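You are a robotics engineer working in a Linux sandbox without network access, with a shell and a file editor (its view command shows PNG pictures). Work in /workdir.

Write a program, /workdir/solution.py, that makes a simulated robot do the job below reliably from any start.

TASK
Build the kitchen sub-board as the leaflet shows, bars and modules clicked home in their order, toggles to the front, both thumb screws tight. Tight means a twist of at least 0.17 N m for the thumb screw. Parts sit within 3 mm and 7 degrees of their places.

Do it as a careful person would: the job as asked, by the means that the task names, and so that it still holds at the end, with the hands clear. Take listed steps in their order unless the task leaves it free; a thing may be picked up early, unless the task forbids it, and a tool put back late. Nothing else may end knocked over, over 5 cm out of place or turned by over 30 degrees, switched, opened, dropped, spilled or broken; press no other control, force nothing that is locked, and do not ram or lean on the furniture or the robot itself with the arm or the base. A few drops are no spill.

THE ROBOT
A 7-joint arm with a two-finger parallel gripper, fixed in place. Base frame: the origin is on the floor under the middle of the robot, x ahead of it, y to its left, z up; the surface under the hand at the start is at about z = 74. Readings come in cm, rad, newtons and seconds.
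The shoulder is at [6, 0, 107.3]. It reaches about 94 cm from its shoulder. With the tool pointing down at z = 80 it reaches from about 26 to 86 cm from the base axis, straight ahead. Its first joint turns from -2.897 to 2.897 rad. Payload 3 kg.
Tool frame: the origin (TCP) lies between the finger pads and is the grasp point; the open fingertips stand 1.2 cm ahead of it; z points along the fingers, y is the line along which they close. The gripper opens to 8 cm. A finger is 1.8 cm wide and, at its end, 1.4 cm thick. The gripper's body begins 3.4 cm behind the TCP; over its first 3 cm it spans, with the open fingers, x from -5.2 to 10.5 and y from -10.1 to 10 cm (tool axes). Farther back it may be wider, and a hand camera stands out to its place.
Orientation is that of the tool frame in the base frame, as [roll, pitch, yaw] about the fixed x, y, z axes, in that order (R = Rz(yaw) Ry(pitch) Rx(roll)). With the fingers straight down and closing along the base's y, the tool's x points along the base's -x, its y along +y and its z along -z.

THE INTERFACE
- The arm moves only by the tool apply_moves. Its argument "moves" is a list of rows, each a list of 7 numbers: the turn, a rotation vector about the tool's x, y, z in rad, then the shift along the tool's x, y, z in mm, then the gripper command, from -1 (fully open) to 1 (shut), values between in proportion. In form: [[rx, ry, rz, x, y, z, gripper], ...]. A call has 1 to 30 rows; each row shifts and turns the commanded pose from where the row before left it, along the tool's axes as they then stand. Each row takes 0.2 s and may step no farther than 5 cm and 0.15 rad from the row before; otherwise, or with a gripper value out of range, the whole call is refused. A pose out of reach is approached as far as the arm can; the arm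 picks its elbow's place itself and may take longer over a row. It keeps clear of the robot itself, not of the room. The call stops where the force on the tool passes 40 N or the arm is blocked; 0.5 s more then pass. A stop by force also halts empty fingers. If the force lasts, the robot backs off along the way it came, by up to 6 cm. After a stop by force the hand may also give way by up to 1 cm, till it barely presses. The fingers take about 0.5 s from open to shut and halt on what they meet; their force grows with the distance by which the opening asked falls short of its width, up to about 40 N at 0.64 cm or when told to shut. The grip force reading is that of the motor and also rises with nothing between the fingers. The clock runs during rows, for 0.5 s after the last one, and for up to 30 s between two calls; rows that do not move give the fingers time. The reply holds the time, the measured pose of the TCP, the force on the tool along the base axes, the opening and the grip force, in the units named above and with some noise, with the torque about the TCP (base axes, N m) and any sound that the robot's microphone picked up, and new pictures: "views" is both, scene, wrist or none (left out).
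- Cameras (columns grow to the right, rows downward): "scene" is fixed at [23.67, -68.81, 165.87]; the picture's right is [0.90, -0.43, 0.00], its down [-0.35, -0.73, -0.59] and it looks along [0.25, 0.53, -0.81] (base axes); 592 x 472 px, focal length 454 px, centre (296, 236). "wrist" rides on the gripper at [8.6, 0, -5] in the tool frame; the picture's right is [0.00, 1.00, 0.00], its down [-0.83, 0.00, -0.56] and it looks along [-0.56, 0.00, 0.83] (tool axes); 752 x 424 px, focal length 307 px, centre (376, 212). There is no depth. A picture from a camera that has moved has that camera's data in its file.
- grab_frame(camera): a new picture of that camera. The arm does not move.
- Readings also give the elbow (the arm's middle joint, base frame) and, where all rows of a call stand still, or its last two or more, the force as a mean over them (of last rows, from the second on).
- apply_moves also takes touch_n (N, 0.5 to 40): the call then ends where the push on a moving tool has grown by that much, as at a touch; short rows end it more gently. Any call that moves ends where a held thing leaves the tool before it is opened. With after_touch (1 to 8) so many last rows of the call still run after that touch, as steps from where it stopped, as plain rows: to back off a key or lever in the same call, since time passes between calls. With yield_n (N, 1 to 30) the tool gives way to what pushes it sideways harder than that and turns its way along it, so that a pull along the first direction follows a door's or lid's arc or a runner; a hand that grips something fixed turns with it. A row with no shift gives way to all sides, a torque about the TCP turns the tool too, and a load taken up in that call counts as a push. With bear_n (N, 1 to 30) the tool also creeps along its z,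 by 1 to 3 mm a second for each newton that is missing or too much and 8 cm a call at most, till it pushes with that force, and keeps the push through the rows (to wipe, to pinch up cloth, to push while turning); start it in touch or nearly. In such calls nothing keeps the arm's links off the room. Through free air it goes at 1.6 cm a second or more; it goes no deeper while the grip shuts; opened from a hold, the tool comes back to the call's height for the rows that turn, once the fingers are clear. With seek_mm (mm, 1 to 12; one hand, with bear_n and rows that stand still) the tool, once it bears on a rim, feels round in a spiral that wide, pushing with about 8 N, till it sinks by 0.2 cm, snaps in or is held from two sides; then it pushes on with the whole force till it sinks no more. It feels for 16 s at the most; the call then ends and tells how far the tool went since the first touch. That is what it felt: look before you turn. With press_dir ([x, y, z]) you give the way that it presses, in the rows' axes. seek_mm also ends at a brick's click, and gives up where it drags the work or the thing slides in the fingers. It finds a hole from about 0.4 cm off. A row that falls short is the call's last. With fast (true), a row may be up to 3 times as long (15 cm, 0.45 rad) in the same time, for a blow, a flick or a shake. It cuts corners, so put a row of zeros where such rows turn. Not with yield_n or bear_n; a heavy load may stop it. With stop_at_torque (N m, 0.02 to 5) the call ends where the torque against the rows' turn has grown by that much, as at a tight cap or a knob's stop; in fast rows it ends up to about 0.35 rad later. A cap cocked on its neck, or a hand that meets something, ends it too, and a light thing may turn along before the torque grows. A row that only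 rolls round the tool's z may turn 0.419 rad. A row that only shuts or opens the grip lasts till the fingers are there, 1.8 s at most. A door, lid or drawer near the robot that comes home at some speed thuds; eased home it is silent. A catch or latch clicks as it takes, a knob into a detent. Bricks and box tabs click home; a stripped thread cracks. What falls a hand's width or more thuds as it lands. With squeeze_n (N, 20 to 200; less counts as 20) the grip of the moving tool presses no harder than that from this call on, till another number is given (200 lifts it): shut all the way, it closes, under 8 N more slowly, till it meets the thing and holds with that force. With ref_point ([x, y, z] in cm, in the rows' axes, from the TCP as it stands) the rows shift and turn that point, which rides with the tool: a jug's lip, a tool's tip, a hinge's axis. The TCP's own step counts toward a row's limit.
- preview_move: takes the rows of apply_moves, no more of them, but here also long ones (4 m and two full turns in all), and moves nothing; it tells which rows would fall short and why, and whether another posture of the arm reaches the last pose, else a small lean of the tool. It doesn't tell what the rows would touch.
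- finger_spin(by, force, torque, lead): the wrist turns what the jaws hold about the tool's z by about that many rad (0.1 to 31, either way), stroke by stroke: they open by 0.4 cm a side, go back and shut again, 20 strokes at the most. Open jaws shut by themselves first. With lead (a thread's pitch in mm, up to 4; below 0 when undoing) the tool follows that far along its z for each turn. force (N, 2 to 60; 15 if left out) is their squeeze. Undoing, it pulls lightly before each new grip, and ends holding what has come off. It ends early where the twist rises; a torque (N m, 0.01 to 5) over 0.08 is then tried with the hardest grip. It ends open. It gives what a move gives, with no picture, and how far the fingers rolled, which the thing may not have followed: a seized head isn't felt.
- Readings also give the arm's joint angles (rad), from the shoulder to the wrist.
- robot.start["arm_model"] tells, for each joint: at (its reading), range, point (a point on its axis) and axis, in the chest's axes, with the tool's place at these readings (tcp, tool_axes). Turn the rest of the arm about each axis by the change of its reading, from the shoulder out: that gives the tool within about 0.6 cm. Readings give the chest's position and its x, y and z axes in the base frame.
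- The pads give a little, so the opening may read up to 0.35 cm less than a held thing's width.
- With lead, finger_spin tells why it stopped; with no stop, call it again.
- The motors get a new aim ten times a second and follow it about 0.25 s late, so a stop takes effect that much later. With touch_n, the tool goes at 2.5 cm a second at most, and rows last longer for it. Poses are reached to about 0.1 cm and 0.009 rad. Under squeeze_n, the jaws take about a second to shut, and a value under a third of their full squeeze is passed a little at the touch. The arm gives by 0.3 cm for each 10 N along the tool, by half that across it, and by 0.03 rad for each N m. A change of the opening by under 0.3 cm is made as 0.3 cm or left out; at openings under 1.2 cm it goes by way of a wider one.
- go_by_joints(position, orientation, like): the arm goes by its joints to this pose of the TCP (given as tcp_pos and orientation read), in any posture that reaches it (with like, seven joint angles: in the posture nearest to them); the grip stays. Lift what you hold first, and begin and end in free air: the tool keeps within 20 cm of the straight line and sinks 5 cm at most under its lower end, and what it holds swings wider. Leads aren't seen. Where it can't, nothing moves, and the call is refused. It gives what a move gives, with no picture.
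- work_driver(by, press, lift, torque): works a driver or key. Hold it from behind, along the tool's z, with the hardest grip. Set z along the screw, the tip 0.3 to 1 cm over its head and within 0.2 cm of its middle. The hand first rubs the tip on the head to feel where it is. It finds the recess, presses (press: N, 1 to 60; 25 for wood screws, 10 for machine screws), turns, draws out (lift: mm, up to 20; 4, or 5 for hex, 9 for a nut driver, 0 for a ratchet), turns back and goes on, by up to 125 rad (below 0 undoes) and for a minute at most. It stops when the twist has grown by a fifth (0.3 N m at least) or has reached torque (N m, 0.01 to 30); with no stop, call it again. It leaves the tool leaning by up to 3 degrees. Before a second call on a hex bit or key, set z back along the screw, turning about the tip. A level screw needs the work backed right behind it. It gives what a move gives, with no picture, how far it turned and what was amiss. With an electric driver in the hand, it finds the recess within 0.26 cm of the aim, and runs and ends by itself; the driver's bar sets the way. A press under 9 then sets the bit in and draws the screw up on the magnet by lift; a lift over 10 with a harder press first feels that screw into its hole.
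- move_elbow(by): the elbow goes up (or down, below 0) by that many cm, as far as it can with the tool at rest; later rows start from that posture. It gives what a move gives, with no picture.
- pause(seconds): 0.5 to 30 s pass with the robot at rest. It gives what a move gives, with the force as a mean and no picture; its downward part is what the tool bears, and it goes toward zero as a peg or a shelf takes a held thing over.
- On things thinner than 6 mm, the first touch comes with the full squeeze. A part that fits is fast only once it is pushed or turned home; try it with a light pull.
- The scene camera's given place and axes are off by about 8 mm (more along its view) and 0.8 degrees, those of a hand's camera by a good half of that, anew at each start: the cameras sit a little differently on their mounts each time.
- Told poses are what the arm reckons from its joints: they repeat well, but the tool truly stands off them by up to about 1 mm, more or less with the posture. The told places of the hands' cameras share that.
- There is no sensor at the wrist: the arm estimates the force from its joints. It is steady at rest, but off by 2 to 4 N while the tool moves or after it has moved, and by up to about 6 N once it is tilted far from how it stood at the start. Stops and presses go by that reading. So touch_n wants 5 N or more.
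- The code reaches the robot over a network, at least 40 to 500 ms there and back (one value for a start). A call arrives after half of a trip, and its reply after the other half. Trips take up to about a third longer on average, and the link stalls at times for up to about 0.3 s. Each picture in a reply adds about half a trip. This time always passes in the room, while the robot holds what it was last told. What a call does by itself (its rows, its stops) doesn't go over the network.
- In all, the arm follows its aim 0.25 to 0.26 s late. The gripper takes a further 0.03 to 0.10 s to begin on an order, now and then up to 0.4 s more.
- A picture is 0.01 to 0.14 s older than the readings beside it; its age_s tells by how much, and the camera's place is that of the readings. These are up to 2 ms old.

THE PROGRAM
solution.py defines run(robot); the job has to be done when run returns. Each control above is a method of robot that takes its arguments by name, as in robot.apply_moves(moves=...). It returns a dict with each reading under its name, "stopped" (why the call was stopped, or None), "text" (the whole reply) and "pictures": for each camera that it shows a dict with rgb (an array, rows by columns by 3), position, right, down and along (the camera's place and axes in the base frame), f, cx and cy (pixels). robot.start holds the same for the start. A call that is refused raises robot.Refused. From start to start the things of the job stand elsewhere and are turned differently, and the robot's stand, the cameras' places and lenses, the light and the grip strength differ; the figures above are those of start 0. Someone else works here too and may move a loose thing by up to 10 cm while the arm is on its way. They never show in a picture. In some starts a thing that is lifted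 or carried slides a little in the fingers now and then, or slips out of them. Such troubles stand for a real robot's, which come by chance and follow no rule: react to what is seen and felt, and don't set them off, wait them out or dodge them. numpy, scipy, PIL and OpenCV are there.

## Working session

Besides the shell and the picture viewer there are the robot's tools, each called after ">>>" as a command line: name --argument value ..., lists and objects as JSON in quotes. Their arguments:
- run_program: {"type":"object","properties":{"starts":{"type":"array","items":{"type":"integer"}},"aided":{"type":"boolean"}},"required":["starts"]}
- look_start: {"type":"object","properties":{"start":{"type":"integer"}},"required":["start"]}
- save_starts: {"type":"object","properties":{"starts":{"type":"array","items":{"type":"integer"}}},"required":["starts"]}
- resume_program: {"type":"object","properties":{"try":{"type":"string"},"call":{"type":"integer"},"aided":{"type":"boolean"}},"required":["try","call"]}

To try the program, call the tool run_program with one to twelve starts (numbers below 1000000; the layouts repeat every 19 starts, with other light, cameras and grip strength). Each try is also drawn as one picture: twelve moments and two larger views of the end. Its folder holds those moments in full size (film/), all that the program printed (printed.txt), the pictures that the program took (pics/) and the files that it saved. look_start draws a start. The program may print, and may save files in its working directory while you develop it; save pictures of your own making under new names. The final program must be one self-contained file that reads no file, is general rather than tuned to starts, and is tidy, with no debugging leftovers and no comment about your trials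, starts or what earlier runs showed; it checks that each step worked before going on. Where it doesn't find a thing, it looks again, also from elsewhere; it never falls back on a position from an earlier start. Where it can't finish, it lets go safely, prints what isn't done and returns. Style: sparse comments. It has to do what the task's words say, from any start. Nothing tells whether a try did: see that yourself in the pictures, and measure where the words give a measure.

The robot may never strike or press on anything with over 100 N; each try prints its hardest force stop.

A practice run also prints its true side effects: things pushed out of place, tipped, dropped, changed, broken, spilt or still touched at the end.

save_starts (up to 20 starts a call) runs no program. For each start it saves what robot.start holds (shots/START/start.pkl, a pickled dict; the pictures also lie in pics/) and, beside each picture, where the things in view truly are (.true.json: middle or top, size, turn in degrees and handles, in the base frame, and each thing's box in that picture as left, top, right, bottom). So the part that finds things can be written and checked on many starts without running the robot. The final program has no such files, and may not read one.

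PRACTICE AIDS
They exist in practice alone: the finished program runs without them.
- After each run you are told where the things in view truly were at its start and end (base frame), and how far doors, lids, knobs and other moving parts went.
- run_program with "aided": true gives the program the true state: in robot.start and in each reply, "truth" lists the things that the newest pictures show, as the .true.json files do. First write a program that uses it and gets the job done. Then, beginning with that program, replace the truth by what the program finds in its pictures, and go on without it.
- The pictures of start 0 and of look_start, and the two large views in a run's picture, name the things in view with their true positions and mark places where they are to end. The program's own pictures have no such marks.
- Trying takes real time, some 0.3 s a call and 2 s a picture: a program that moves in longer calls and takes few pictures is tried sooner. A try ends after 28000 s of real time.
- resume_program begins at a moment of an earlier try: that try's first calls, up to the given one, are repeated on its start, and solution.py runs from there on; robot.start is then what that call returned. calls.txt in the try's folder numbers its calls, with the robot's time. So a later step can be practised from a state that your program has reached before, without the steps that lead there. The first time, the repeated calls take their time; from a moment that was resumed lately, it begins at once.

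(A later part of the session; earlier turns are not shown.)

```bash
cd /workdir; cat dev/b_parts.py; cat dev/e_arm.py
```

```text
# ---------------------------------------------------------------- the parts
# Each part's frame: origin under its middle, x along the rail, y to the back, z up.

def both(make):
    return [item for s in (-1, 1) for item in make(s)]


def module_shape(w, colour, socket):
    boxes = both(lambda s: [(-w, w, 1.79 * s, 4.09 * s, 0, 0.5, WHITE)])
    marks = [(-0.4, 0.4, -4.13, -4.09, 0.95, 1.85, ORANGE)]
    if socket:
        boxes += [(-w, w, -4.09, 4.09, 0.5, 3.02, WHITE)]
        boxes += both(lambda s: [(-w, w, 2.28 * s, 4.09 * s, 3.02, 4.39, WHITE)])
    else:
        boxes += [(-w, w, -4.09, 4.09, 0.5, 4.39, WHITE), (-w, w, -2.24, 2.24, 4.39, 6.59, WHITE)]
    if colour is not None:
        boxes += [(0.34 - w, w - 0.34, -1.67, -0.93, 6.59, 7.37, colour)]
        marks += [(0.12 - w, w - 0.12, -2.09, 0.7, 6.59, 6.61, colour)]
    return Shape(boxes, marks=marks)


PEGS = [(-5.5, 5.84), (5.19, 5.84)]
HOLES = (-2.8, 2.8)
POSTS = [(-12.0, -6.2), (12.0, 6.2)]
NOTCHES = [(-5.5, -8.15), (5.5, -8.15), (-5.5, 8.15), (5.5, 8.15)]
FLOOR, RAIL_SEAT, WALL_TOP, FIN_TOP = 1.6, 1.82, 4.18, 2.8


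def case_shape():
    boxes = [(-15, 15, -9.75, 9.75, 0, 1.12, OTHER), (-13.5, 13.5, -8.3, 8.3, 1.12, FLOOR, WHITE),
             (-11.13, 11.13, -1.7, 1.7, 2.22, 2.32, WHITE), (-10.8, 10.8, -3.6, -2.41, FLOOR, 1.75, ORANGE)]
    boxes += both(lambda s: [(13.2 * s, 13.5 * s, -8.3, 8.3, FLOOR, WALL_TOP, WHITE),
                             (-13.5, 13.5, 8 * s, 8.3 * s, FLOOR, 2.08, WHITE)])
    boxes += both(lambda s: [(a, b, 8 * s, 8.3 * s, 2.08, WALL_TOP, WHITE)
                             for a, b in ((-13.5, -6.635), (-4.365, 4.365), (6.635, 13.5))])
    boxes += [(x - 0.085, x + 0.085, -3.4, -2.6, 1.75, FIN_TOP - 0.02, ORANGE) for x in np.arange(-9.9, 10, 1.8)]
    rounds = [(x, y, 0.68, FLOOR, 6.38, WHITE) for x, y in POSTS] + [(x, y, 0.24, 6.38, 6.39, BLACK) for x, y in POSTS]
    marks = [(x - 2, x + 2, y - 0.4, y + 0.4, FLOOR, FLOOR + 0.01, colour)
             for (x, y), colour in zip(PEGS, (BLUE, GREEN))]
    return Shape(boxes, rounds, marks)


def cover_shape():
    boxes = both(lambda s: [(-13.5, 13.5, 2.32 * s, 8.3 * s, 2.42, 2.48, WHITE),
                            (10.85 * s, 13.5 * s, -2.32, 2.32, 2.42, 2.48, WHITE),
                            (-13.5, 13.5, 8 * s, 8.3 * s, 0, 2.42, WHITE),
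                            (13.2 * s, 13.5 * s, -8, 8, 0, 2.42, WHITE),
                            (-2.96, 2.96, 5.13 * s, 5.85 * s, 2.48, 3.85, WHITE)])
    return Shape(boxes, [(x, y, 0.29, 2.48, 2.49, BLACK) for x, y in POSTS])


class Kind:
    """A type of part. `ups` are its own directions that may point up when it rests. `same` are turns that
    leave it as it was, `alike` a half turn that only its marks give away. `pinches` are boxes that the
    fingers may take along an axis; `perch` is its height in a holder."""

    def __init__(self, name, shape, count=1, ups=(Z,), same=(), alike=None, pinches=(), perch=None):
        self.name, self.shape, self.count, self.pinches, self.perch = name, shape, count, pinches, perch
        self.ups = [unit(up) for up in ups]
        self.same = [np.eye(4)] + [turned(np.eye(4), turn, shape.middle) for turn in same]
        self.alike = None if alike is None else turned(np.eye(4), alike * np.pi, shape.middle)

    def resting(self, up):
        """Its pose on the plane z = 0 with that side up and its middle over the origin."""
        axis = np.cross(up, Z)
        R = rot((unit(axis) if np.linalg.norm(axis) > 1e-6 else X) * np.arccos(np.clip(up[2], -1, 1)))
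        middle = R @ self.shape.middle
        return pose((-middle[0], -middle[1], -self.shape.lowest(pose(R=R))), R)

    def rests(self):
        return ([pose(Z * self.perch)] if self.perch else []) + [self.resting(up) for up in self.ups]


class Thing:
    def __init__(self, kind, T):
        self.kind, self.shape, self.T = kind, kind.shape, T
        self.fitted = False
        self.facing_known = kind.alike is None

    @property
    def middle(self):
        return carry(self.T, self.shape.middle)

    @property
    def body(self):
        return self.shape, self.T


def module(name, units, colour=None, count=1, socket=False):
    w = 0.9 * units - 0.03
    if socket:
        pinches = both(lambda s: [(-w, w, 2.28 * s, 4.09 * s, 3.02, 4.39, 1)]) + [(-w, w, -4.09, 4.09, 0.5, 3.02, 0)]
    else:
        pinches = [(-w, w, -2.24, 2.24, 4.39, 6.59, 1), (-w, w, -2.24, 2.24, 0.5, 6.59, 0)]
    plain = colour is None
    return Kind(name, module_shape(w, colour, socket), count, (Z, X, -X, Y, -Y) + (-Z,) * plain,
                alike=Z if plain else None, pinches=pinches)


def bar(name, colour):
    brass = (-3.79, 3.79, -0.41, 0.41, 1.79, 2.36)
    shape = Shape([(-3.99, 3.99, -0.69, 0.69, 0, 1.79, colour), brass + (YELLOW,)], marks=[brass[:4] + (2.36, 2.37, WHITE)])
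    pinches = [(-3.99, 3.99, -0.69, 0.69, 0, 1.79, 1), brass + (1,), brass[:4] + (0, 2.36, 2)]
    return Kind(name, shape, 1, (Z, Y, X, -Z), HALF_TURN, pinches=pinches)


def whole(x, y, z, axes):
    return [(-x, x, -y, y, 0, z, axis) for axis in axes]


HALF_TURN = [Z * np.pi]
CASE = Kind('case', case_shape())
LEAFLET = Kind('leaflet', Shape([(-21, 21, -14.85, 14.85, 0, 0.15, WHITE)]), ups=[(0, 0.866, 0.5)])
LEGEND = Kind('picture of the finished row', Shape(
    [(0.55 * k - 3.3, 0.55 * k - 2.75, -0.47, 0.47, 0, 0.15, colour) for k, colour in enumerate(
        (RED, RED, BLACK, BLACK, ORANGE, PURPLE, YELLOW, BLUE, YELLOW, BLUE, GREEN))]), ups=LEAFLET.ups)
BLOCK = Kind('screw block', Shape([(-4.85, 4.85, -1.6, 1.6, 0, 1.98, WOOD)],
                                  [(x, 0, 0.26, 1.98, 1.99, BLACK) for x in HOLES]), same=HALF_TURN)
COVER = Kind('cover', cover_shape(), same=HALF_TURN,
             pinches=[(-2.96, 2.96, -5.85, -5.13, 2.48, 3.85, axis) for axis in (1, 0)])
GROMMET = Kind('grommet', Shape(both(lambda s: [(-1.43, 1.43, 0.2 * s, 0.49 * s, 0, 2.47, BLACK)])
                                + [(-1.09, 1.09, -0.2, 0.2, 0.38, 2.47, BLACK)]),
               4, (Z, Y), HALF_TURN, pinches=whole(1.43, 0.49, 2.47, (1, 0, 2)))
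NEUTRAL, EARTH = bar('neutral bar', BLUE), bar('earth bar', GREEN)
MAIN, SAFETY = module('main switch', 2, RED), module('safety switch', 2, BLACK)
CARRIER, BLANK = module('surge carrier', 1, socket=True), module('blank module', 1)
C32, C20 = module('32 A breaker', 1, PURPLE), module('20 A breaker', 1, YELLOW, 2)
C16, C10 = module('16 A breaker', 1, BLUE, 2), module('10 A breaker', 1, GREEN)
CARTRIDGE = Kind('surge cartridge', Shape([(-0.84, 0.84, -2.24, 2.24, 0, 3.57, ORANGE)],
                                          marks=[(-0.5, 0.5, -0.4, 0.4, 3.57, 3.59, GREEN)]),
                 1, (Z, X, Y, -Z), HALF_TURN, Y, whole(0.84, 2.24, 3.57, (1, 0)))
SCREW = Kind('thumb screw', Shape(rounds=[(0, 0, 1.22, 1.6, 2.6, BLACK), (0, 0, 0.55, 1.2, 1.6, BLACK),
                                          (0, 0, 0.2, 0, 1.2, WHITE)]),
             2, (Z, -Z, (1.6, 0, 1.02), X), [Z * k * np.pi / 6 for k in range(1, 12)],
             pinches=[(-0.4, 0.4, -1.22, 1.22, 1.6, 2.6, 1)], perch=0.8)
LOOSE = [COVER, MAIN, C32, C20, C16, C10, SAFETY, CARTRIDGE, NEUTRAL, EARTH, BLANK, CARRIER, GROMMET, SCREW]

RELEASE = 0.5


def leaflet_steps():
    """What goes where, in the case's frame and in the leaflet's order."""
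    steps = [(GROMMET, pose((x, y, 1.7))) for x, y in NOTCHES]
    steps += [(kind, pose((x, y, FLOOR))) for kind, (x, y) in zip((NEUTRAL, EARTH), PEGS)]
    left = -10.8
    for kind in (MAIN, SAFETY, CARRIER, C32, C20, C16, C20, C16, C10, BLANK):
        half = kind.shape.high[0] + 0.03
        steps.append((kind, pose((left + half, 0, RAIL_SEAT))))
        if kind is CARRIER:
            steps.append((CARTRIDGE, pose((left + half, 0, RAIL_SEAT + 3.02))))
        left += 2 * half
    return steps + [(COVER, pose((0, 0, WALL_TOP)))] + [(SCREW, pose((x, y, 5.46))) for x, y in POSTS]


# ---------------------------------------------------------------- room for the hand

class Blocks:
    """Oriented boxes, each with the thing it belongs to."""

    def __init__(self, bodies, owners=None):
        parts = [(carry(T, (s.lo + s.hi)[:s.solids] / 2), np.tile(T[:3, :3], (s.solids, 1, 1)),
                  (s.hi - s.lo)[:s.solids] / 2) for s, T in bodies]
        self.centre, self.axes, self.half = (np.concatenate(k) for k in zip(*parts))
        self.owners = [o for (s, _), o in zip(bodies, owners or bodies) for _ in range(s.solids)]

    def placed(self, poses):
        poses = np.asarray(poses).reshape(-1, 4, 4)
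        axes = poses[:, None, :3, :3] @ self.axes
        centre = self.centre @ poses[:, :3, :3].transpose(0, 2, 1) + poses[:, None, :3, 3]
        return centre, axes, (np.abs(axes) @ self.half[..., None])[..., 0]

    def heights(self, poses):
        centre, _, extent = self.placed(poses)
        return (centre - extent)[..., 2] - TABLE

    def gaps(self, poses, other, horizon=2.0):
        """For each pose of these boxes, the gap to each of the other boxes (at most `horizon`)."""
        centre, axes, extent = self.placed(poses)
        other_extent = other.placed(np.eye(4))[2][0]
        out = np.full((len(centre), len(other.centre)), horizon)
        near = np.flatnonzero(((other.centre + other_extent > (centre - extent).min((0, 1)) - horizon)
                               & (other.centre - other_extent < (centre + extent).max((0, 1)) + horizon)).all(1))
        close = np.ones(centre.shape[:2] + near.shape, bool)
        for a in range(3):
            close &= (np.abs(centre[..., a, None] - other.centre[near, a])
                      < extent[..., a, None] + other_extent[near, a] + horizon)
        k, i, j = np.nonzero(close)
        j = near[j]
        R = axes[k, i].transpose(0, 2, 1) @ other.axes[j]
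        t = np.einsum('nab,na->nb', axes[k, i], other.centre[j] - centre[k, i])
        a, b, spread = self.half[i], other.half[j], np.abs(R)
        gap = np.maximum((np.abs(t) - a - np.einsum('nab,nb->na', spread, b)).max(1, initial=-99),
                         (np.abs(np.einsum('nab,na->nb', R, t)) - b - np.einsum('nab,na->nb', spread, a)).max(1, initial=-99))
        for m, n in itertools.product(range(3), repeat=2):
            m1, m2, n1, n2 = (m + 1) % 3, (m + 2) % 3, (n + 1) % 3, (n + 2) % 3
            length = np.hypot(R[:, m1, n], R[:, m2, n])
            apart = (np.abs(t[:, m2] * R[:, m1, n] - t[:, m1] * R[:, m2, n]) - a[:, m1] * spread[:, m2, n]
                     - a[:, m2] * spread[:, m1, n] - b[:, n1] * spread[:, m, n2] - b[:, n2] * spread[:, m, n1])
            gap = np.maximum(gap, np.where(length > 0.05, apart / np.maximum(length, 0.05), -99))
        np.minimum.at(out, (k, j), gap)
        return out

    def distances(self, points):
        local = np.einsum('jab,nja->njb', self.axes, points[:, None] - self.centre)
        return np.linalg.norm(np.maximum(np.abs(local) - self.half, 0), axis=2)


def finger_shape(opening, closed=None):
    """The fingers at that opening, or all the room they sweep as they shut to `closed`."""
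    outer, inner = opening / 2, (opening if closed is None else closed) / 2
    return Shape(both(lambda s: [(-0.9, 0.9, inner * s, (outer + 1.42) * s, -0.75, 1.2, OTHER),
                                 (-1.0, 1.0, inner * s, (outer + 2.0) * s, -1.8, -0.75, OTHER),
                                 (-1.05, 1.05, inner * s, (outer + 2.65) * s, -3.5, -1.8, OTHER)]))


CAMERA = pose((8.6, 0, -5), np.array([[0, -0.8272, -0.5619], [1, 0, 0], [0, -0.5619, 0.8272]]))
PALM = [(Shape([(-2.3, 2.3, -10.2, 10.1, -5.2, -3.4, OTHER), (-3.2, 3.2, -10.4, 10.2, -13, -5.2, OTHER),
                (-5.2, 0, -1.7, 1.7, -8.3, -4.3, OTHER), (2.5, 8, -0.7, 0.7, -10.2, -6.3, OTHER),
                (-4.6, 4.6, -9, 9, -16, -11, OTHER), (-5.2, 5.2, -5.2, 5.2, -28, -16, OTHER)]), np.eye(4)),
        (Shape([(-1.6, 1.6, -1.4, 1.4, -1.4, 1.4, OTHER)]), pose((8.75, 0, -6.3), CAMERA[:3, :3]))]


def hand_blocks(opening, closed=None):
    return Blocks([(finger_shape(opening, closed), np.eye(4))] + PALM)


# ---------------------------------------------------------------- the arm

class Kinematics:
    def __init__(self, start):
        model = start['arm_model']
        chest = pose(start['chest position'], np.array(start['chest axes'], float).T)
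        self.zero, self.limits = np.array(model['at']), np.array(model['range'])
        self.points = carry(chest, model['point'])
        self.axes = np.array([unit(chest[:3, :3] @ axis) for axis in model['axis']])
        self.tool = chest @ pose(model['tcp'], rot(rotvec(np.array(model['tool_axes']).T)))
        self.shoulder = self.points[0]

    def forward(self, q):
        """Tool poses, and a point and the axis of each joint, for rows of joint angles."""
        R, p = np.tile(np.eye(3), (len(q), 1, 1)), np.zeros((len(q), 3))
        points, axes = [], []
        for angle, point, axis in zip((q - self.zero).T, self.points, self.axes):
            points.append(R @ point + p), axes.append(R @ axis)
            R = R @ rot(angle[:, None] * axis)
            p = points[-1] - R @ point
        T = np.tile(np.eye(4), (len(q), 1, 1))
        T[:, :3, :3], T[:, :3, 3] = R, p
        return T @ self.tool, np.stack(points, 1), np.stack(axes, 1)

    def solve(self, goals, seeds, rounds=40):
        """Joint angles for the goals, and how easily each is reached (below 0: not at all)."""
        goals, q = np.asarray(goals), np.array(seeds, float)
        freedom = np.array([1, 1, 0.3, 1, 1, 1, 1])
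        for k in range(rounds + 1):
            T, points, axes = self.forward(q)
            error = np.c_[(goals - T)[:, :3, 3] / 40, rotvec(goals[:, :3, :3] @ T[:, :3, :3].transpose(0, 2, 1))]
            size = np.linalg.norm(error, axis=1)
            if k == rounds or size.max() < 2e-4:
                break
            J = np.concatenate([np.cross(axes, T[:, None, :3, 3] - points) / 40, axes], 2) * freedom[:, None]
            square = J.transpose(0, 2, 1) @ J + (2e-4 + 0.05 * size ** 2)[:, None, None] * np.eye(6)
            step = freedom * (J @ np.linalg.solve(square, error[..., None]))[..., 0]
            q += step / np.maximum(1, np.abs(step).max(1) / 0.4)[:, None]
            q = np.clip(q, self.limits[:, 0], self.limits[:, 1])
            q[:, 3] = np.maximum(q[:, 3], 0.5)
        ease = np.minimum(q - self.limits[:, 0], self.limits[:, 1] - q)
        ease[:, 3] = np.minimum(ease[:, 3], q[:, 3] - 0.5)
        return q, np.where(size < 2e-3, ease.min(1), -1.0)

    def postures(self, goals):
        """The same, from the arm's usual elbow-up posture."""
        goals = np.asarray(goals).reshape(-1, 4, 4)
        wrist = goals[:, :3, 3] - 21 * goals[:, :3, 2] - self.shoulder
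        azimuth = np.arctan2(wrist[:, 1], wrist[:, 0])
        axis = np.cross(goals[:, :3, 2], -Z)
        lean = np.arccos(np.clip(-goals[:, 2, 2], -1, 1))
        level = rot(axis / (np.linalg.norm(axis, axis=1)[:, None] + 1e-9) * lean[:, None]) @ goals[:, :3, :3]
        seeds = np.tile([0, 0.3, 0, 1.9, 0, 0.95, 0], (len(goals), 1))
        centre = self.limits[6].mean()
        seeds[:, 0] = azimuth
        seeds[:, 6] = centre + wrap(azimuth - np.arctan2(-level[:, 1, 0], -level[:, 0, 0]) - centre)
        return self.solve(goals, seeds)

    def limbs(self, q):
        """Centres of balls of about 7 cm radius along the forearm."""
        points = self.forward(q)[1]
        return np.stack([points[:, 3] + (points[:, 4] - points[:, 3]) * k for k in (0, 0.4, 0.7, 1)], 1)


def between(A, B, share):
    return pose(A[:3, 3] + share * (B - A)[:3, 3], A[:3, :3] @ rot(share * rotvec(A[:3, :3].T @ B[:3, :3])))


def line(A, B, step=4.5, turn=0.14):
    n = max(1, int(np.ceil(max(np.linalg.norm((B - A)[:3, 3]) / step, angle_between(A, B) / turn))))
    return [between(A, B, (k + 1) / n) for k in range(n)]


class Arm:
    """The robot's controls in terms of poses. `aim` is the commanded pose, `T` the measured one."""

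    def __init__(self, robot):
        self.robot = robot
        self.model = Kinematics(robot.start)
        self.mount = np.eye(4)
        self.asked = 8.0
        self.clicks = 0
        self.read(robot.start)
        self.aim = self.T

    def read(self, reply):
        self.reply = reply
        self.T = pose(reply['tcp_pos'], Rotation.from_euler('xyz', reply['orientation']).as_matrix())
        self.q, self.force = np.array(reply['joint angles']), np.array(reply['wrist_force'])
        self.width, self.stopped = reply['grip_width'], reply['stopped']
        self.clicks += 'click' in str(reply.get('sound', ''))

    def send(self, poses, **options):
        rows, last = [], self.aim
        for T in poses:
            step = inv(last) @ T
            rows.append([float(v) for v in (*rotvec(step[:3, :3]), *(10 * step[:3, 3]), 1 - self.asked / 4)])
            last = T
        self.read(self.robot.apply_moves(moves=rows, **options))
        short = self.stopped or 'out of reach' in self.reply['text'] or 'bear_n' in options
        self.aim = self.T if short else last
        return not self.stopped

    def follow(self, poses, step=4.5, turn=0.14, **options):
        """Moves through the poses; False if something stopped it."""
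        rows = []
        for T in poses:
            rows += line(rows[-1] if rows else self.aim, T, step, turn)
        for k in range(0, len(rows), 30):
            if not self.send(rows[k:k + 30], **options):
                return False
            if self.aim is self.T and k + 30 < len(rows):
                return False
        return True

    def wait(self, seconds=0.5):
        self.read(self.robot.pause(seconds=seconds))

    def jaws(self, opening, **options):
        self.asked = float(np.clip(opening, 0, 8))
        self.send([self.aim] * 2, **options)

    def look(self):
        self.wait()
        view = View(self.robot.grab_frame(camera='wrist')['pictures']['wrist'], self.mount, self.T)
        view.opening = self.width
        view.hide_fingers(0.15 if np.abs(self.mount[:3, 3]).max() > 0 else 0.7)
        return view


def aim_camera(target, distance, azimuth, elevation, raised=0.12):
    """The tool pose whose camera looks at the target, which then shows a little above the picture's middle."""
    along = np.array([np.cos(azimuth) * np.cos(elevation), np.sin(azimuth) * np.cos(elevation), -np.sin(elevation)])
    right = np.array([-np.sin(azimuth), np.cos(azimuth), 0])
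    axes = np.array([right, np.cross(along, right), along]).T
    return pose(target + distance * (raised * axes[:, 1] - along), axes) @ inv(CAMERA)
```

```bash
cd /workdir; cat dev/f_plan.py; cat dev/t9.py; cat dev/core.py dev/ds.py dev/vw.py
```

```text
# ---------------------------------------------------------------- choosing grips

class Grips:
    """Tool poses in a kind's frame that give a good hold on one of its pinches, with their costs."""

    def __init__(self, kind, pinch):
        lo, hi = np.sort(np.reshape(pinch[:6], (3, 2)), axis=1).T
        across = np.eye(3)[pinch[6]]
        self.width = float((hi - lo) @ across)
        lines = [[(a + b) / 2] if k else np.linspace(a - 0.9, b + 0.9, 15) for a, b, k in zip(lo, hi, across)]
        spots = np.array(list(itertools.product(*lines)))
        pad = np.array(list(itertools.product(np.linspace(-0.82, 0.82, 11), [0], np.linspace(-0.66, 1.11, 11))))
        poses, costs = [], []
        for turn, side in itertools.product(np.arange(24) * np.pi / 12, (-1, 1)):
            ahead = rot(across * turn) @ np.roll(across, 1)
            R = np.c_[np.cross(side * across, ahead), side * across, ahead]
            points = spots[:, None] + pad @ R.T
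            touching = ((points > lo) & (points < hi)).all(2)
            area = 3.5 * touching.mean(1)
            centre = touching @ pad / np.maximum(touching.sum(1), 1)[:, None]
            lever = np.linalg.norm(np.cross(spots + centre @ R.T - kind.shape.middle, across), axis=1)
            cost = 2.5 * np.exp(-area) + 0.1 * lever + 0.4 * np.abs(centre[:, 0]) + 0.1 * np.abs(centre[:, 2] - 0.2)
            for k in np.flatnonzero(area > 0.6):
                poses.append(pose(spots[k], R)), costs.append(cost[k])
        own = Blocks([(kind.shape, np.eye(4))])
        free = hand_blocks(self.width + 1.2, self.width + 0.4).gaps(poses, own, 0.3).min(1) > 0.15
        self.poses, self.costs = np.array(poses)[free], np.array(costs)[free]


@functools.lru_cache(None)
def grips_of(kind):
    return [Grips(kind, pinch) for pinch in kind.pinches]


def tilts(poses):
    return np.arccos(np.clip(-poses[:, 2, 2], -1, 1))


def table_cost(poses, width):
    """The cost of these tool poses over a bare table."""
    cost = np.full(len(poses), np.inf)
    fair = np.flatnonzero((tilts(poses) < 1.1) & (np.abs(poses[:, 2, 1]) < 0.15))
    heights = hand_blocks(width + 1.2).heights(poses[fair])
    room = np.minimum(heights[:, :6].min(1, initial=9), heights[:, 6:].min(1, initial=9) - 0.3)
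    cost[fair] = np.where(room > 0.12, 0.5 * tilts(poses[fair]) ** 2 + np.maximum(0.35 - room, 0) * 2, np.inf)
    return cost


@functools.lru_cache(None)
def regrips(kind):
    """For each of a kind's ways to rest, how often it must be set down anew until it stands upright."""
    rests = [shifted(rest, Z * TABLE) for rest in kind.rests()]
    usable = [[np.concatenate([np.isfinite(table_cost(rest @ S @ g.poses, g.width)) for g in grips_of(kind)])
               for S in kind.same] for rest in rests]
    steps = np.array([0 if rest[2, 2] > 0.99 else 9 for rest in rests])
    for _, a, b in itertools.product(range(3), range(len(rests)), range(len(rests))):
        if (np.any(usable[a], 0) & usable[b][0]).any():
            steps[a] = min(steps[a], steps[b] + 1)
    return list(zip(rests, steps))


class Move:
    """Take the thing, which lies at `source`, by `grip` and bring it to `goal`."""

    def __init__(self, thing, source, grip, width, opening, goal=None):
        self.thing, self.source, self.grip, self.width, self.opening, self.goal = thing, source, grip, width, opening, goal
        self.final, self.blockers = False, []


class Planner:
    def __init__(self, model, things):
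        self.model, self.things = model, things
        self.spots = np.zeros((0, 3))

    def obstacles(self, *apart):
        rest = [thing for thing in self.things if thing not in apart]
        return Blocks([thing.body for thing in rest], rest)

    def gaps(self, poses, opening, width, blocks):
        """The gaps to all blocks while the hand comes straight down to each pose and shuts."""
        hand, gaps = hand_blocks(opening, width), np.inf
        for height in (0, 1.5, 4, 8):
            raised = poses.copy()
            raised[:, 2, 3] += height
            gaps = np.minimum(gaps, hand.gaps(raised, blocks, 0.8))
        return gaps

    def reach_cost(self, poses):
        q, ease = self.model.postures(poses)
        leaflet = Blocks([thing.body for thing in self.things if thing.kind is LEAFLET])
        room = leaflet.distances(self.model.limbs(q).reshape(-1, 3)).reshape(len(q), -1).min(1)
        return np.where((ease > 0.1) & (room > 8), 2 * np.maximum(0.35 - ease, 0), np.inf)

    def ranked(self, thing, price):
        """Batches of the ways to take a thing, cheapest first; `price` adds what the grips cost later on."""
        batches = []
        for S, grips in itertools.product(thing.kind.same, grips_of(thing.kind)):
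            source = thing.T @ S
            cost = grips.costs + table_cost(source @ grips.poses, grips.width)
            ids = np.flatnonzero(np.isfinite(cost))
            if len(ids):
                cost = cost[ids] + price(grips.poses[ids], grips.width)
                order = np.argsort(cost)[:np.isfinite(cost).sum()]
                batches += [(cost[k], source, grips.poses[ids[k]], grips.width)
                            for k in np.array_split(order, len(order) // 150 + 1) if len(k)]
        return sorted(batches, key=lambda batch: batch[0][0])

    def best(self, thing, price, fits=None, blocked=False):
        """The cheapest way to take a thing. With `blocked`, loose things may be in the way at a cost."""
        blocks, least, best = self.obstacles(thing), np.inf, None
        loose = np.array([blocked and not o.fitted and o.kind in LOOSE[:-1] for o in blocks.owners])
        for cost, source, grips, width in self.ranked(thing, price):
            if cost[0] >= least:
                break
            if fits:
                cost = cost + fits(grips, width)
            for margin, extra in ((1.2, 0.0), (0.7, 0.6)):
                ids = np.flatnonzero(cost + extra < least)
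                if not len(ids):
                    continue
                gaps = self.gaps(source @ grips[ids], width + margin, width, blocks)
                room = gaps[:, ~loose].min(1)
                hits = [{blocks.owners[j] for j in np.flatnonzero(loose & (row < 0.3))} for row in gaps]
                total = np.where(room > 0.15, cost[ids] + extra + np.maximum(0.7 - room, 0) * 1.5, np.inf)
                total += [sum(2 + o.shape.radius / 4 for o in hit) for hit in hits]
                fair = np.flatnonzero(total < least)
                if len(fair):
                    total = total[fair] + self.reach_cost(source @ grips[ids[fair]])
                    if total.min() < least:
                        least, k = total.min(), fair[total.argmin()]
                        best = Move(thing, source, grips[ids[k]], width, width + margin)
                        best.blockers = sorted(hits[k], key=self.things.index)
        return best

    def direct(self, thing, goal, tilt, camera_side=None):
        """A move that brings an upright thing to its place in one go."""
        blocks = self.obstacles(thing)

        def price(grips, _):
            poses = goal @ grips
            side = 0 if camera_side is None else 0.2 * (1 - poses[:, :3, 0] @ camera_side)
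            return np.where(tilts(poses) < tilt, tilts(poses) + side, np.inf)

        def fits(grips, width):
            room = self.gaps(goal @ grips, width + RELEASE, width, blocks).min(1)
            cost = np.where(room > 0.08, 3 * np.maximum(0.3 - room, 0), np.inf)
            if np.isfinite(cost).any():
                cost[room > 0.08] += self.reach_cost(goal @ grips[room > 0.08])
            return cost

        move = self.best(thing, price, fits) if thing.T[2, 2] > 0.95 else None
        if move:
            move.goal, move.final = goal, True
        return move

    def aside(self, thing, blocked=False, shun=None):
        """A move that sets a thing down on a free spot, as nearly upright as one grip allows."""
        rests = [(rest, steps) for rest, steps in regrips(thing.kind) if steps < 9]
        block = next((t for t in self.things if t.kind is BLOCK), None)
        if thing.kind.perch:
            rests = [(rest, steps) for k, (rest, steps) in enumerate(rests) if k != bool(block)]

        def prices(grips, width):
            return np.array([table_cost(rest @ grips, width) + 4 * steps for rest, steps in rests])

        move = self.best(thing, lambda *a: prices(*a).min(0), blocked=blocked)
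        if move and not move.blockers:
            rest = shifted(rests[prices(move.grip[None], move.width).argmin()][0], -Z * TABLE)
            perched = thing.shape.lowest(rest) > 0.1
            move.goal = self.stand(move, rest, self.free_holes(block) if perched else self.free_spots(thing, shun))
        return move if move and (move.blockers or move.goal is not None) else None

    def free_holes(self, block):
        holes = [carry(block.T, (x, 0, 0)) for x in HOLES]
        return [(0.0, p) for p in holes if all(t is block or np.linalg.norm((t.middle - p)[:2]) > 2 for t in self.things)]

    def free_spots(self, thing, shun):
        blocks = self.obstacles(thing)
        tops = blocks.centre[:, 2] + blocks.placed(np.eye(4))[2][0, :, 2] - TABLE
        spots, edge = self.spots[:, :2], self.spots[:, 2]
        points = np.c_[spots, np.full(len(spots), TABLE)]
        apart = np.minimum(blocks.distances(points + Z), blocks.distances(points + 3 * Z)) - thing.shape.radius
        crowd = (np.maximum(np.clip(2.5 * tops, 5, 13) - apart, 0)).max(1)
        radius = np.linalg.norm(spots - self.model.shoulder[:2], axis=1)
        cost = 0.4 * crowd + 0.1 * np.maximum(np.abs(radius - 56) - 10, 0) + 0.01 * np.linalg.norm(points - thing.middle, axis=1)
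        if shun is not None:
            cost += 0.3 * np.maximum(22 - np.linalg.norm(points - shun, axis=1), 0)
        cost[(apart.min(1) < 1) | (edge < thing.shape.radius + 3)] = np.inf
        return [(cost[k], points[k]) for k in np.argsort(cost)[:50] if np.isfinite(cost[k])]

    def stand(self, move, rest, spots):
        """Where and how turned to set the thing down so that the hand has room."""
        if not spots:
            return None
        turns = np.arange(16) * np.pi / 8
        goals = np.array([flat(*point, turn) @ rest for _, point in spots for turn in turns])
        poses = goals @ move.grip
        room = self.gaps(poses, move.width + 1.2, move.width, self.obstacles(move.thing)).min(1)
        outward = poses[:, :2, 3] - self.model.shoulder[:2]
        outward /= np.linalg.norm(outward, axis=1)[:, None]
        cost = np.repeat([c for c, _ in spots], len(turns)) + 3 * (0.8 - room) + self.reach_cost(poses)
        cost += 0.3 * (poses[:, :2, 0] * outward).sum(1) - 0.5 * (poses[:, :2, 2] * outward).sum(1)
        cost[room < 0.2] = np.inf
        return goals[cost.argmin()] if np.isfinite(cost.min()) else None

    def next_move(self, thing, goal, tilt, camera_side):
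        """The next move toward bringing a thing to its place; it may be to clear another out of the way."""
        move, shun = self.direct(thing, goal, tilt, camera_side), None
        for _ in range(4):
            move = move or self.aside(thing, shun=shun) or self.aside(thing, True, shun)
            if not move or not move.blockers:
                return move
            shun, thing, move = thing.middle, move.blockers[0], None
        return None
from ds import *
import time
def world(s):
    f = 'cal/W%d.pkl' % s
    if not os.path.exists(f):
        d = survey(s); pl = Plan(d['views'], d['case'] @ pose((-5, 3, 0)), (70, 36), 0.2)
        pickle.dump(({k: v for k, v in d['start'].items() if k != 'pictures'}, d['case'], pl.spots()), open(f, 'wb'))
    start, case, spots = pickle.load(open(f, 'rb'))
    things = [Thing(CASE, case), Thing(LEAFLET, pickle.load(open('cal/L%d.pkl' % s, 'rb')))] + [Thing(KIND[n], P) for n, P in pickle.load(open('cal/F%d.pkl' % s, 'rb'))]
    P = Planner(Kinematics(start), things); P.spots = spots
    return P, case
def upname(T): u = T[2, :3]; return ('-' if u.sum() < 0 else '') + 'xyz'[np.abs(u).argmax()] + ('' if np.abs(u).max() > 0.95 else '~')
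if __name__ == '__main__':
  for s in map(int, sys.argv[1:]):
    P, case = world(s); t = time.time(); out = []
    for kind, place in leaflet_steps():
        thing = min((x for x in P.things if x.kind is kind and not x.fitted), key=lambda x: np.linalg.norm(x.middle - P.model.shoulder)); txt = []
        for k in range(6):
            m = P.next_move(thing, case @ place, 0.6 if kind is COVER else 0.1, case[:3, 0] if kind.shape.high[1] > 2 else None)
            if m is None: txt.append('NONE'); break
            if not m.final or k: txt.append('%s%s>%s w%.1f%s t%.0f/%.0f' % ('' if m.thing is thing else '[%s]' % m.thing.kind.name[:4], upname(m.source), 'F' if m.final else upname(m.goal), m.width, '' if m.opening - m.width > 1 else '!', *np.degrees(tilts(np.array([m.source, m.goal]) @ m.grip))))
            m.thing.T = m.goal
            if m.final: break
        if s < 1: print(kind.name, m and (place @ m.grip)[:3, 3] - place[:3, 3], m and (place @ m.grip)[:3, 0], m and m.width)
        thing.T = case @ place; thing.fitted = True
        if txt: out.append(kind.name[:9] + ': ' + ', '.join(txt))
    print(s, ' | '.join(out), '%.0fs' % (time.time() - t), flush=True)
from vw import *
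import os
for _f in sorted(glob.glob('/workdir/dev/[a-z]_*.py')): exec(compile(open(_f).read(), _f, 'exec'))
np.set_printoptions(precision=2,suppress=True,linewidth=170)
def overlay(v,items,s=2,crop=False,g=1.0):
    im=cv2.resize(cv2.convertScaleAbs(v.rgb[...,::-1],alpha=g),None,fx=s,fy=s,interpolation=cv2.INTER_CUBIC); al=[np.zeros((0,2))]
    for sh,T in items:
        m=v.match(sh,T,[i for i in items if i[1] is not T],2); uv=v.project(carry(T,m.points)); al.append(uv)
        for p,w in zip(uv,m.weight): cv2.circle(im,tuple(np.round(((p+0.5)*s-0.5)*16).astype(int)),9,(0,255,0) if w>0.15 else (255,0,255),-1,cv2.LINE_AA,4)
    al=np.vstack(al)
    if crop and len(al):
        a=np.maximum((al.min(0)-12)*s,0).astype(int);b=((al.max(0)+12)*s).astype(int); im=im[a[1]:b[1],a[0]:b[0]]
    return im
from core import *
def survey(s):
    d = pickle.load(open(glob.glob('/workdir/runs/00[5-8]_start%d/survey.pkl' % s)[0], 'rb'))
    mount = np.eye(4)
    if os.path.exists('/workdir/dev/cal/%d.pkl' % s):
        mount, d['case'] = pickle.load(open('/workdir/dev/cal/%d.pkl' % s, 'rb'))
    vs = []
    for p, T, w in d['data']:
        v = View(p, mount, T); v.opening = w; v.hide_fingers(0.15 if mount[:3, 3].any() else 0.7); vs.append(v)
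    d['views'] = vs; d['mount'] = mount
    return d
NAMES = {'cable grommet': GROMMET, 'board cover': COVER, 'ten amp breaker': C10, 'twenty amp breaker': C20, 'sixteen amp breaker': C16, 'thirty-two amp breaker': C32,
         'blank module': BLANK, 'main switch module': MAIN, 'safety switch module': SAFETY, 'surge arrester carrier': CARRIER, 'surge cartridge': CARTRIDGE, 'neutral bar': NEUTRAL, 'earth bar': EARTH}
KIND = {k.name: k for k in LOOSE + [BLOCK, CASE, LEAFLET]}
def crop(v, p, half, size=300, items=()):
    u = v.project(p); r = half * 307 / np.linalg.norm(v.camera[:3, 3] - p); k = size / 2 / r
    im = cv2.warpAffine(np.ascontiguousarray(v.rgb[..., ::-1]), np.array([[k, 0, size / 2 - k * u[0]], [0, k, size / 2 - k * u[1]]]), (size, size), flags=cv2.INTER_CUBIC)
    for sh, T in items:
        m = v.match(sh, T, [], 2)
        for q, w in zip(v.project(carry(T, m.points)), m.weight): cv2.circle(im, tuple(np.round(((q - u) * k + size / 2) * 16).astype(int)), 12, (0, 255, 0) if w > 0.15 else (255, 0, 255), -1, cv2.LINE_AA, 4)
    return im
import pickle, cv2, numpy as np, sys, glob
def load(run, n):
    d = glob.glob('/workdir/runs/%03d_*' % run)[0]
    return pickle.load(open('%s/%s.pkl' % (d, n if isinstance(n, str) else 'p%02d' % n), 'rb'))
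def bgr(d): return np.ascontiguousarray(d['pic']['rgb'][..., ::-1])
def sheet(ims, cols, path='/workdir/v/t.png', s=1):
    h = max(i.shape[0] for i in ims); w = max(i.shape[1] for i in ims)
    ims = [cv2.copyMakeBorder(i, 0, h - i.shape[0], 0, w - i.shape[1], 0) for i in ims]
    while len(ims) % cols: ims.append(np.zeros_like(ims[0]))
    im = np.vstack([np.hstack(ims[i:i + cols]) for i in range(0, len(ims), cols)])
    if s != 1: im = cv2.resize(im, None, fx=s, fy=s, interpolation=cv2.INTER_CUBIC if s > 1 else cv2.INTER_AREA)
    cv2.imwrite(path, im)
def lab(im, t):
    im = im.copy(); cv2.putText(im, str(t), (4, 16), 0, 0.5, (0, 255, 255), 1); return im
from scipy.spatial.transform import Rotation as Rot
def cam(v, h):
    p = v['pic']; Rc = Rot.from_matrix(np.array([p['right'], p['down'], p['along']]).T).as_matrix()
    return np.array(p['position']) + Rc @ h[:3], Rc @ Rot.from_rotvec(h[3:6]).as_matrix()
def ray(v, h, uv):
    p, R = cam(v, h); r = R @ np.array([(uv[0] - 375.5) / 307, (uv[1] - 211.5) / 307, 1]); return p, r / np.linalg.norm(r)
def tri(obs, h, run=3):
    A = np.zeros((3, 3)); b = np.zeros(3)
    for n, uv in obs:
        p, r = ray(load(run, n), h, uv); M = np.eye(3) - np.outer(r, r); A += M; b += M @ p
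    return np.linalg.solve(A, b)
def onz(n, uv, z, h, run=3):
    p, r = ray(load(run, n), h, uv); return p + r * (z - p[2]) / r[2]
def ortho(v, h, o, ex, ey, w, hh, s):
    p, R = cam(v, h); K = np.array([[307, 0, 375.5], [0, 307, 211.5], [0, 0, 1]])
    H = K @ R.T @ np.c_[np.array(ex) / s, np.array(ey) / s, np.array(o) - p]
    return cv2.warpPerspective(bgr(v), H, (int(w * s), int(hh * s)), flags=cv2.WARP_INVERSE_MAP | cv2.INTER_CUBIC)
```

```bash
cd /workdir; cat dev/c_view.py; cat dev/p4.py
```

```text
# ---------------------------------------------------------------- pictures

# Colour, then mean and spread of red over blue, green excess and brightness (logs, from the table's own).
SHADES = np.array([
    (WOOD, 0.00, 0.000, 0.00, 0.06, 0.020, 0.25), (WOOD, 0.10, 0.020, -0.60, 0.10, 0.030, 0.40),
    (WHITE, -0.53, -0.040, 0.50, 0.06, 0.020, 0.25), (WHITE, -0.42, -0.035, 0.05, 0.09, 0.020, 0.28),
    (BLACK, -0.56, -0.055, -0.85, 0.07, 0.025, 0.25), (BLACK, -0.35, -0.060, -1.50, 0.22, 0.040, 0.38),
    (ORANGE, 0.58, -0.050, -0.35, 0.22, 0.045, 0.45), (ORANGE, 1.15, 0.130, -0.35, 0.30, 0.100, 0.40),
    (YELLOW, 0.42, 0.240, 0.15, 0.20, 0.080, 0.35), (YELLOW, 1.20, 0.620, 0.15, 0.35, 0.150, 0.40),
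    (GREEN, -0.72, 0.580, 0.00, 0.15, 0.170, 0.35), (GREEN, -0.30, 0.530, -0.75, 0.16, 0.130, 0.35),
    (BLUE, -1.42, -0.100, -0.30, 0.24, 0.040, 0.35), (BLUE, -1.10, -0.140, -1.00, 0.18, 0.040, 0.30),
    (RED, 0.55, -0.600, -0.85, 0.28, 0.130, 0.35), (PURPLE, -0.80, -0.520, -0.55, 0.10, 0.140, 0.40)])


def tones(rgb):
    logs = np.log(cv2.GaussianBlur(rgb.astype(np.float32), (0, 0), 0.7) + 4)
    r, g, b = np.moveaxis(logs, 2, 0)
    tone = np.dstack([r - b, g - (r + b) / 2, g])
    some = tone[::3, ::3].reshape(-1, 3)
    wooden = (some[:, 0] > 0.45) & (some[:, 0] < 1.0) & (np.abs(some[:, 1] - 0.055) < 0.07) & (some[:, 2] > 4)
    if wooden.sum() < 300:
        return tone - np.float32((0.63, 0.055, 4.8))
    return tone - np.median(some[wooden], axis=0)


def colour_odds(rgb):
    tone = tones(rgb)
    odds = np.zeros((OTHER + 1,) + rgb.shape[:2], np.float32)
    for shade in SHADES.astype(np.float32):
        distance = (((tone - shade[1:4]) / shade[4:]) ** 2).sum(2)
        odds[int(shade[0])] += (1 + distance / 6) ** -4.5 / shade[4:].prod()
    return odds / odds.sum(0)


def sample(image, uv, outside=0.0):
    shape = uv.shape[:-1]
    uv = uv.reshape(-1, 2).astype(np.float32)
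    grid = np.resize(uv, (len(uv) // 1024 + 1, 1024, 2)) if len(uv) else np.zeros((1, 1024, 2), np.float32)
    values = cv2.remap(image, grid, None, cv2.INTER_LINEAR, borderValue=(outside,) * 4)
    return values.reshape((-1,) + image.shape[2:])[:len(uv)].reshape(shape + image.shape[2:])


class View:
    """A picture with its camera; `mount` is the camera's true pose in its told frame."""

    def __init__(self, picture, mount, tool=None):
        self.rgb = np.asarray(picture['rgb'])
        self.image = cv2.GaussianBlur(self.rgb.astype(np.float32) / 255, (0, 0), 0.6)
        self.odds = colour_odds(self.rgb)
        axes = np.array([picture['right'], picture['down'], picture['along']], float).T
        self.told = pose(picture['position'], rot(rotvec(axes))) if tool is None else tool @ CAMERA
        self.mount, self.tool = mount, tool
        self.f, self.centre = picture['f'], np.array([picture['cx'], picture['cy']]) - 0.5
        self.clear = self.whole = np.pad(np.ones(np.array(self.rgb.shape[:2]) - 4, np.float32), 2)
        self.opening = None

    def hide_fingers(self, margin):
        self.clear, fingers = self.whole.copy(), finger_shape(self.opening)
        for lo, hi in zip(fingers.lo - margin, fingers.hi + margin):
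            uv = self.project(lo + CORNERS * (hi - lo), CAMERA @ self.mount)
            cv2.fillConvexPoly(self.clear, cv2.convexHull(np.round(uv).astype(np.int32)), 0)

    @property
    def camera(self):
        return self.told @ self.mount

    def project(self, points, camera=None):
        local = carry(inv(self.camera if camera is None else camera), points)
        return local[..., :2] / np.maximum(local[..., 2:], 0.5) * self.f + self.centre

    def rays(self, uv):
        return np.c_[(uv - self.centre) / self.f, np.ones(len(uv))] @ self.camera[:3, :3].T

    def cast(self, scene, uv):
        """Depth, colour and number in `scene` of what each pixel should show."""
        rays, origin = self.rays(uv), self.camera[:3, 3]
        depth = np.where(rays[:, 2] < -1e-3, (TABLE - origin[2]) / np.minimum(rays[:, 2], -1e-3), np.inf)
        colour, owner = np.full(len(uv), WOOD), np.full(len(uv), -1)
        for k, (shape, T) in enumerate(scene):
            box = self.project(carry(T, shape.corners))
            near = np.flatnonzero(((uv > box.min(0) - 1) & (uv < box.max(0) + 1)).all(1))
            if len(near):
                reach, paint = shape.cast(carry(inv(T), origin), rays[near] @ T[:3, :3])
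                front = reach < depth[near]
                near = near[front]
                depth[near], colour[near], owner[near] = reach[front], paint[front], k
        return depth, colour, owner

    def match(self, shape, T, others, reach):
        """Pairs the visible edge points of a shape with edges found within `reach` pixels of them."""
        camera = self.camera
        points, along = shape.edges(carry(inv(T), camera[:3, 3]))
        world = carry(T, points)
        uv = self.project(world)
        ids = np.flatnonzero(sample(self.clear, uv) > 0.99)
        scene = [(shape, T)] + list(others)
        depth = (world[ids] - camera[:3, 3]) @ camera[:3, 2]
        ids = ids[(self.cast(scene, uv[ids])[0] > depth - 0.06) & (depth > 2)]
        tangent = self.project(world[ids] + 0.1 * along[ids] @ T[:3, :3].T) - uv[ids]
        length = np.linalg.norm(tangent, axis=1)
        long_enough = length > 0.03 * self.f / np.linalg.norm(world[ids] - camera[:3, 3], axis=1)
        ids, tangent = ids[long_enough], (tangent / np.maximum(length, 1e-9)[:, None])[long_enough]
        uv, normal = uv[ids], tangent[:, ::-1] * (1, -1)
        steps = np.arange(-np.ceil(reach) - 2, np.ceil(reach) + 2.1, 0.5)
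        line = uv[:, None] + steps[:, None] * normal[:, None]
        profile = sum(sample(self.image, line + k * tangent[:, None]) for k in (-1, 0, 1)) / 3
        slope = np.linalg.norm(profile[:, 5:-3] - profile[:, 3:-5], axis=2)
        slope /= profile.mean((1, 2))[:, None] + 0.1
        peak = np.zeros(slope.shape, bool)
        peak[:, 1:-1] = (slope[:, 1:-1] >= slope[:, :-2]) & (slope[:, 1:-1] > slope[:, 2:])
        clear = sample(self.clear, line)
        peak &= (clear[:, 8:] > 0.99) & (clear[:, :-8] > 0.99)
        before, after = (self.cast(scene, uv + k * normal)[1] for k in (-1.2, 1.2))
        agree = np.ones(slope.shape)
        for colour in np.unique(np.r_[before, after]):
            if colour != OTHER:
                odds = 0.1 + 0.9 * sample(self.odds[colour], line)
                agree[before == colour] *= odds[before == colour, :-8]
                agree[after == colour] *= odds[after == colour, 8:]
        steps = steps[4:-4]
        merit = peak * slope / (slope + 0.15) * np.sqrt(agree) * np.exp(-(steps / reach) ** 2)
        best = np.clip(merit.argmax(1), 1, len(steps) - 2)
        rows = np.arange(len(ids))
        a, b, c = (slope[rows, best + k] for k in (-1, 0, 1))
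        offset = steps[best] + 0.25 * (a - c) / np.minimum(a - 2 * b + c, -1e-6)
        weight = peak[rows, best] * b / (b + 0.15) * np.sqrt(agree[rows, best]) * (b > 0.03)
        weight *= np.where(before == after, 0.6, 1.0)
        offset = np.clip(offset, -reach - 1, reach + 1)
        return Match(self, ids, points[ids], uv + offset[:, None] * normal, normal, weight)


class Match:
    def __init__(self, view, ids, points, found, normal, weight):
        self.view, self.ids, self.points, self.found, self.normal, self.weight = view, ids, points, found, normal, weight

    def misses(self, T, camera=None):
        return ((self.view.project(carry(T, self.points), camera) - self.found) * self.normal).sum(1)


def robust_fit(misses, weight, spread, scale, start=None):
    """Steps that bring `misses` to zero; outliers count little and `spread` is each step's likely size."""
    spread = np.asarray(spread, float)
    x = np.zeros(len(spread)) if start is None else np.array(start, float)
    at = misses(x)
    jacobian = np.array([(misses(x + 1e-4 * d) - at) / 1e-4 for d in np.eye(len(x))]).T
    step = np.zeros(len(x))
    for _ in range(8):
        trust = weight / (1 + ((at + jacobian @ step) / scale) ** 2) ** 2 / scale ** 2 / 4
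        normal = jacobian.T @ (jacobian * trust[:, None]) + np.diag(spread ** -2)
        step = np.linalg.solve(normal, -jacobian.T @ (trust * at) - x / spread ** 2)
    return x + step
import pickle
SURVEY = [(0, 3, 90, 75), (20, 0, 90, 75), (38, 0, 90, 75), (27, 0, 160, 60), (0, 5, 160, 55), (-24, 5, 160, 55), (-44, 5, 160, 62),
          (-42, 2, 90, 75), (-22, 2, 90, 75), (-38, 5, 30, 80), (-24, 5, 20, 58), (0, 5, 20, 55), (27, 0, 20, 62), (22, -5, -70, 65), (-26, -5, -70, 65)]
def run(robot):
    arm = Arm(robot); K = arm.model
    v = View(robot.start['pictures']['scene'], np.eye(4))
    pl = Plan([v], pose((35, 10, 74)), (70, 85), 0.4)
    case = pl.guesses(CASE, np.eye(4), np.zeros(pl.size[::-1], bool), 1)[0][1]
    case = refine(CASE.shape, case, [v], reaches=(5, 3, 2))[0]
    arm.follow([shifted(arm.T, Z * max(0, 107 - arm.T[2, 3]))])
    data = []; truth = {}
    def travel(T):
        q, ease = K.postures(T)
        n = int(np.abs(q[0] - arm.q).max() / 0.12) + 1
        path = K.forward(arm.q + (q[0] - arm.q) * np.linspace(0, 1, n + 1)[1:-1, None])[0] if n > 1 else []
        ok = arm.follow(list(path) + [T])
        if not ok or np.linalg.norm(arm.T[:3, 3] - T[:3, 3]) > 0.5: print("short", ok, np.round(arm.T[:3, 3] - T[:3, 3], 2))
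    def snap():
        arm.wait()
        r = robot.grab_frame(camera='wrist')
        for t in r.get('truth', []): truth[t['name'], tuple(t['centre'])] = t
        data.append((r['pictures']['wrist'], arm.T, arm.width))
    for x, y, az, el in SURVEY:
        el = np.radians(el)
        T = aim_camera(carry(case, (x, y, 0)), 38 / np.sin(el), heading(case[:, 0]) + np.radians(az), el)
        T[2, 3] = max(T[2, 3], 105.5)
        for k in range(12):
            if K.postures(T)[1][0] > 0.12: break
            out = T[:3, 3] - K.shoulder; out[2] = 0
            T = shifted(T, unit(out) * (2 if np.linalg.norm(out) < 50 else -2))
        else:
            print('skip', x, y, az); continue
        travel(T); snap()
    travel(aim_camera(carry(case, (0, -3, 0)), 38, heading(case[:, 0]) + np.radians(90), 1.1))
    for x, y, az, el, d in [(0, -1, 90, 60, 22), (-3, -3, 170, 55, 24), (0, -3, 90, 85, 26), (3, -3, 10, 55, 24), (0, -2, 90, 42, 30)]:
        travel(aim_camera(carry(case, (x, y, 2)), d, heading(case[:, 0]) + np.radians(az), np.radians(el))); snap()
    pickle.dump(dict(data=data, truth=list(truth.values()), case=case, start={k: v for k, v in robot.start.items() if k != 'truth'}), open('survey.pkl', 'wb'))
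```

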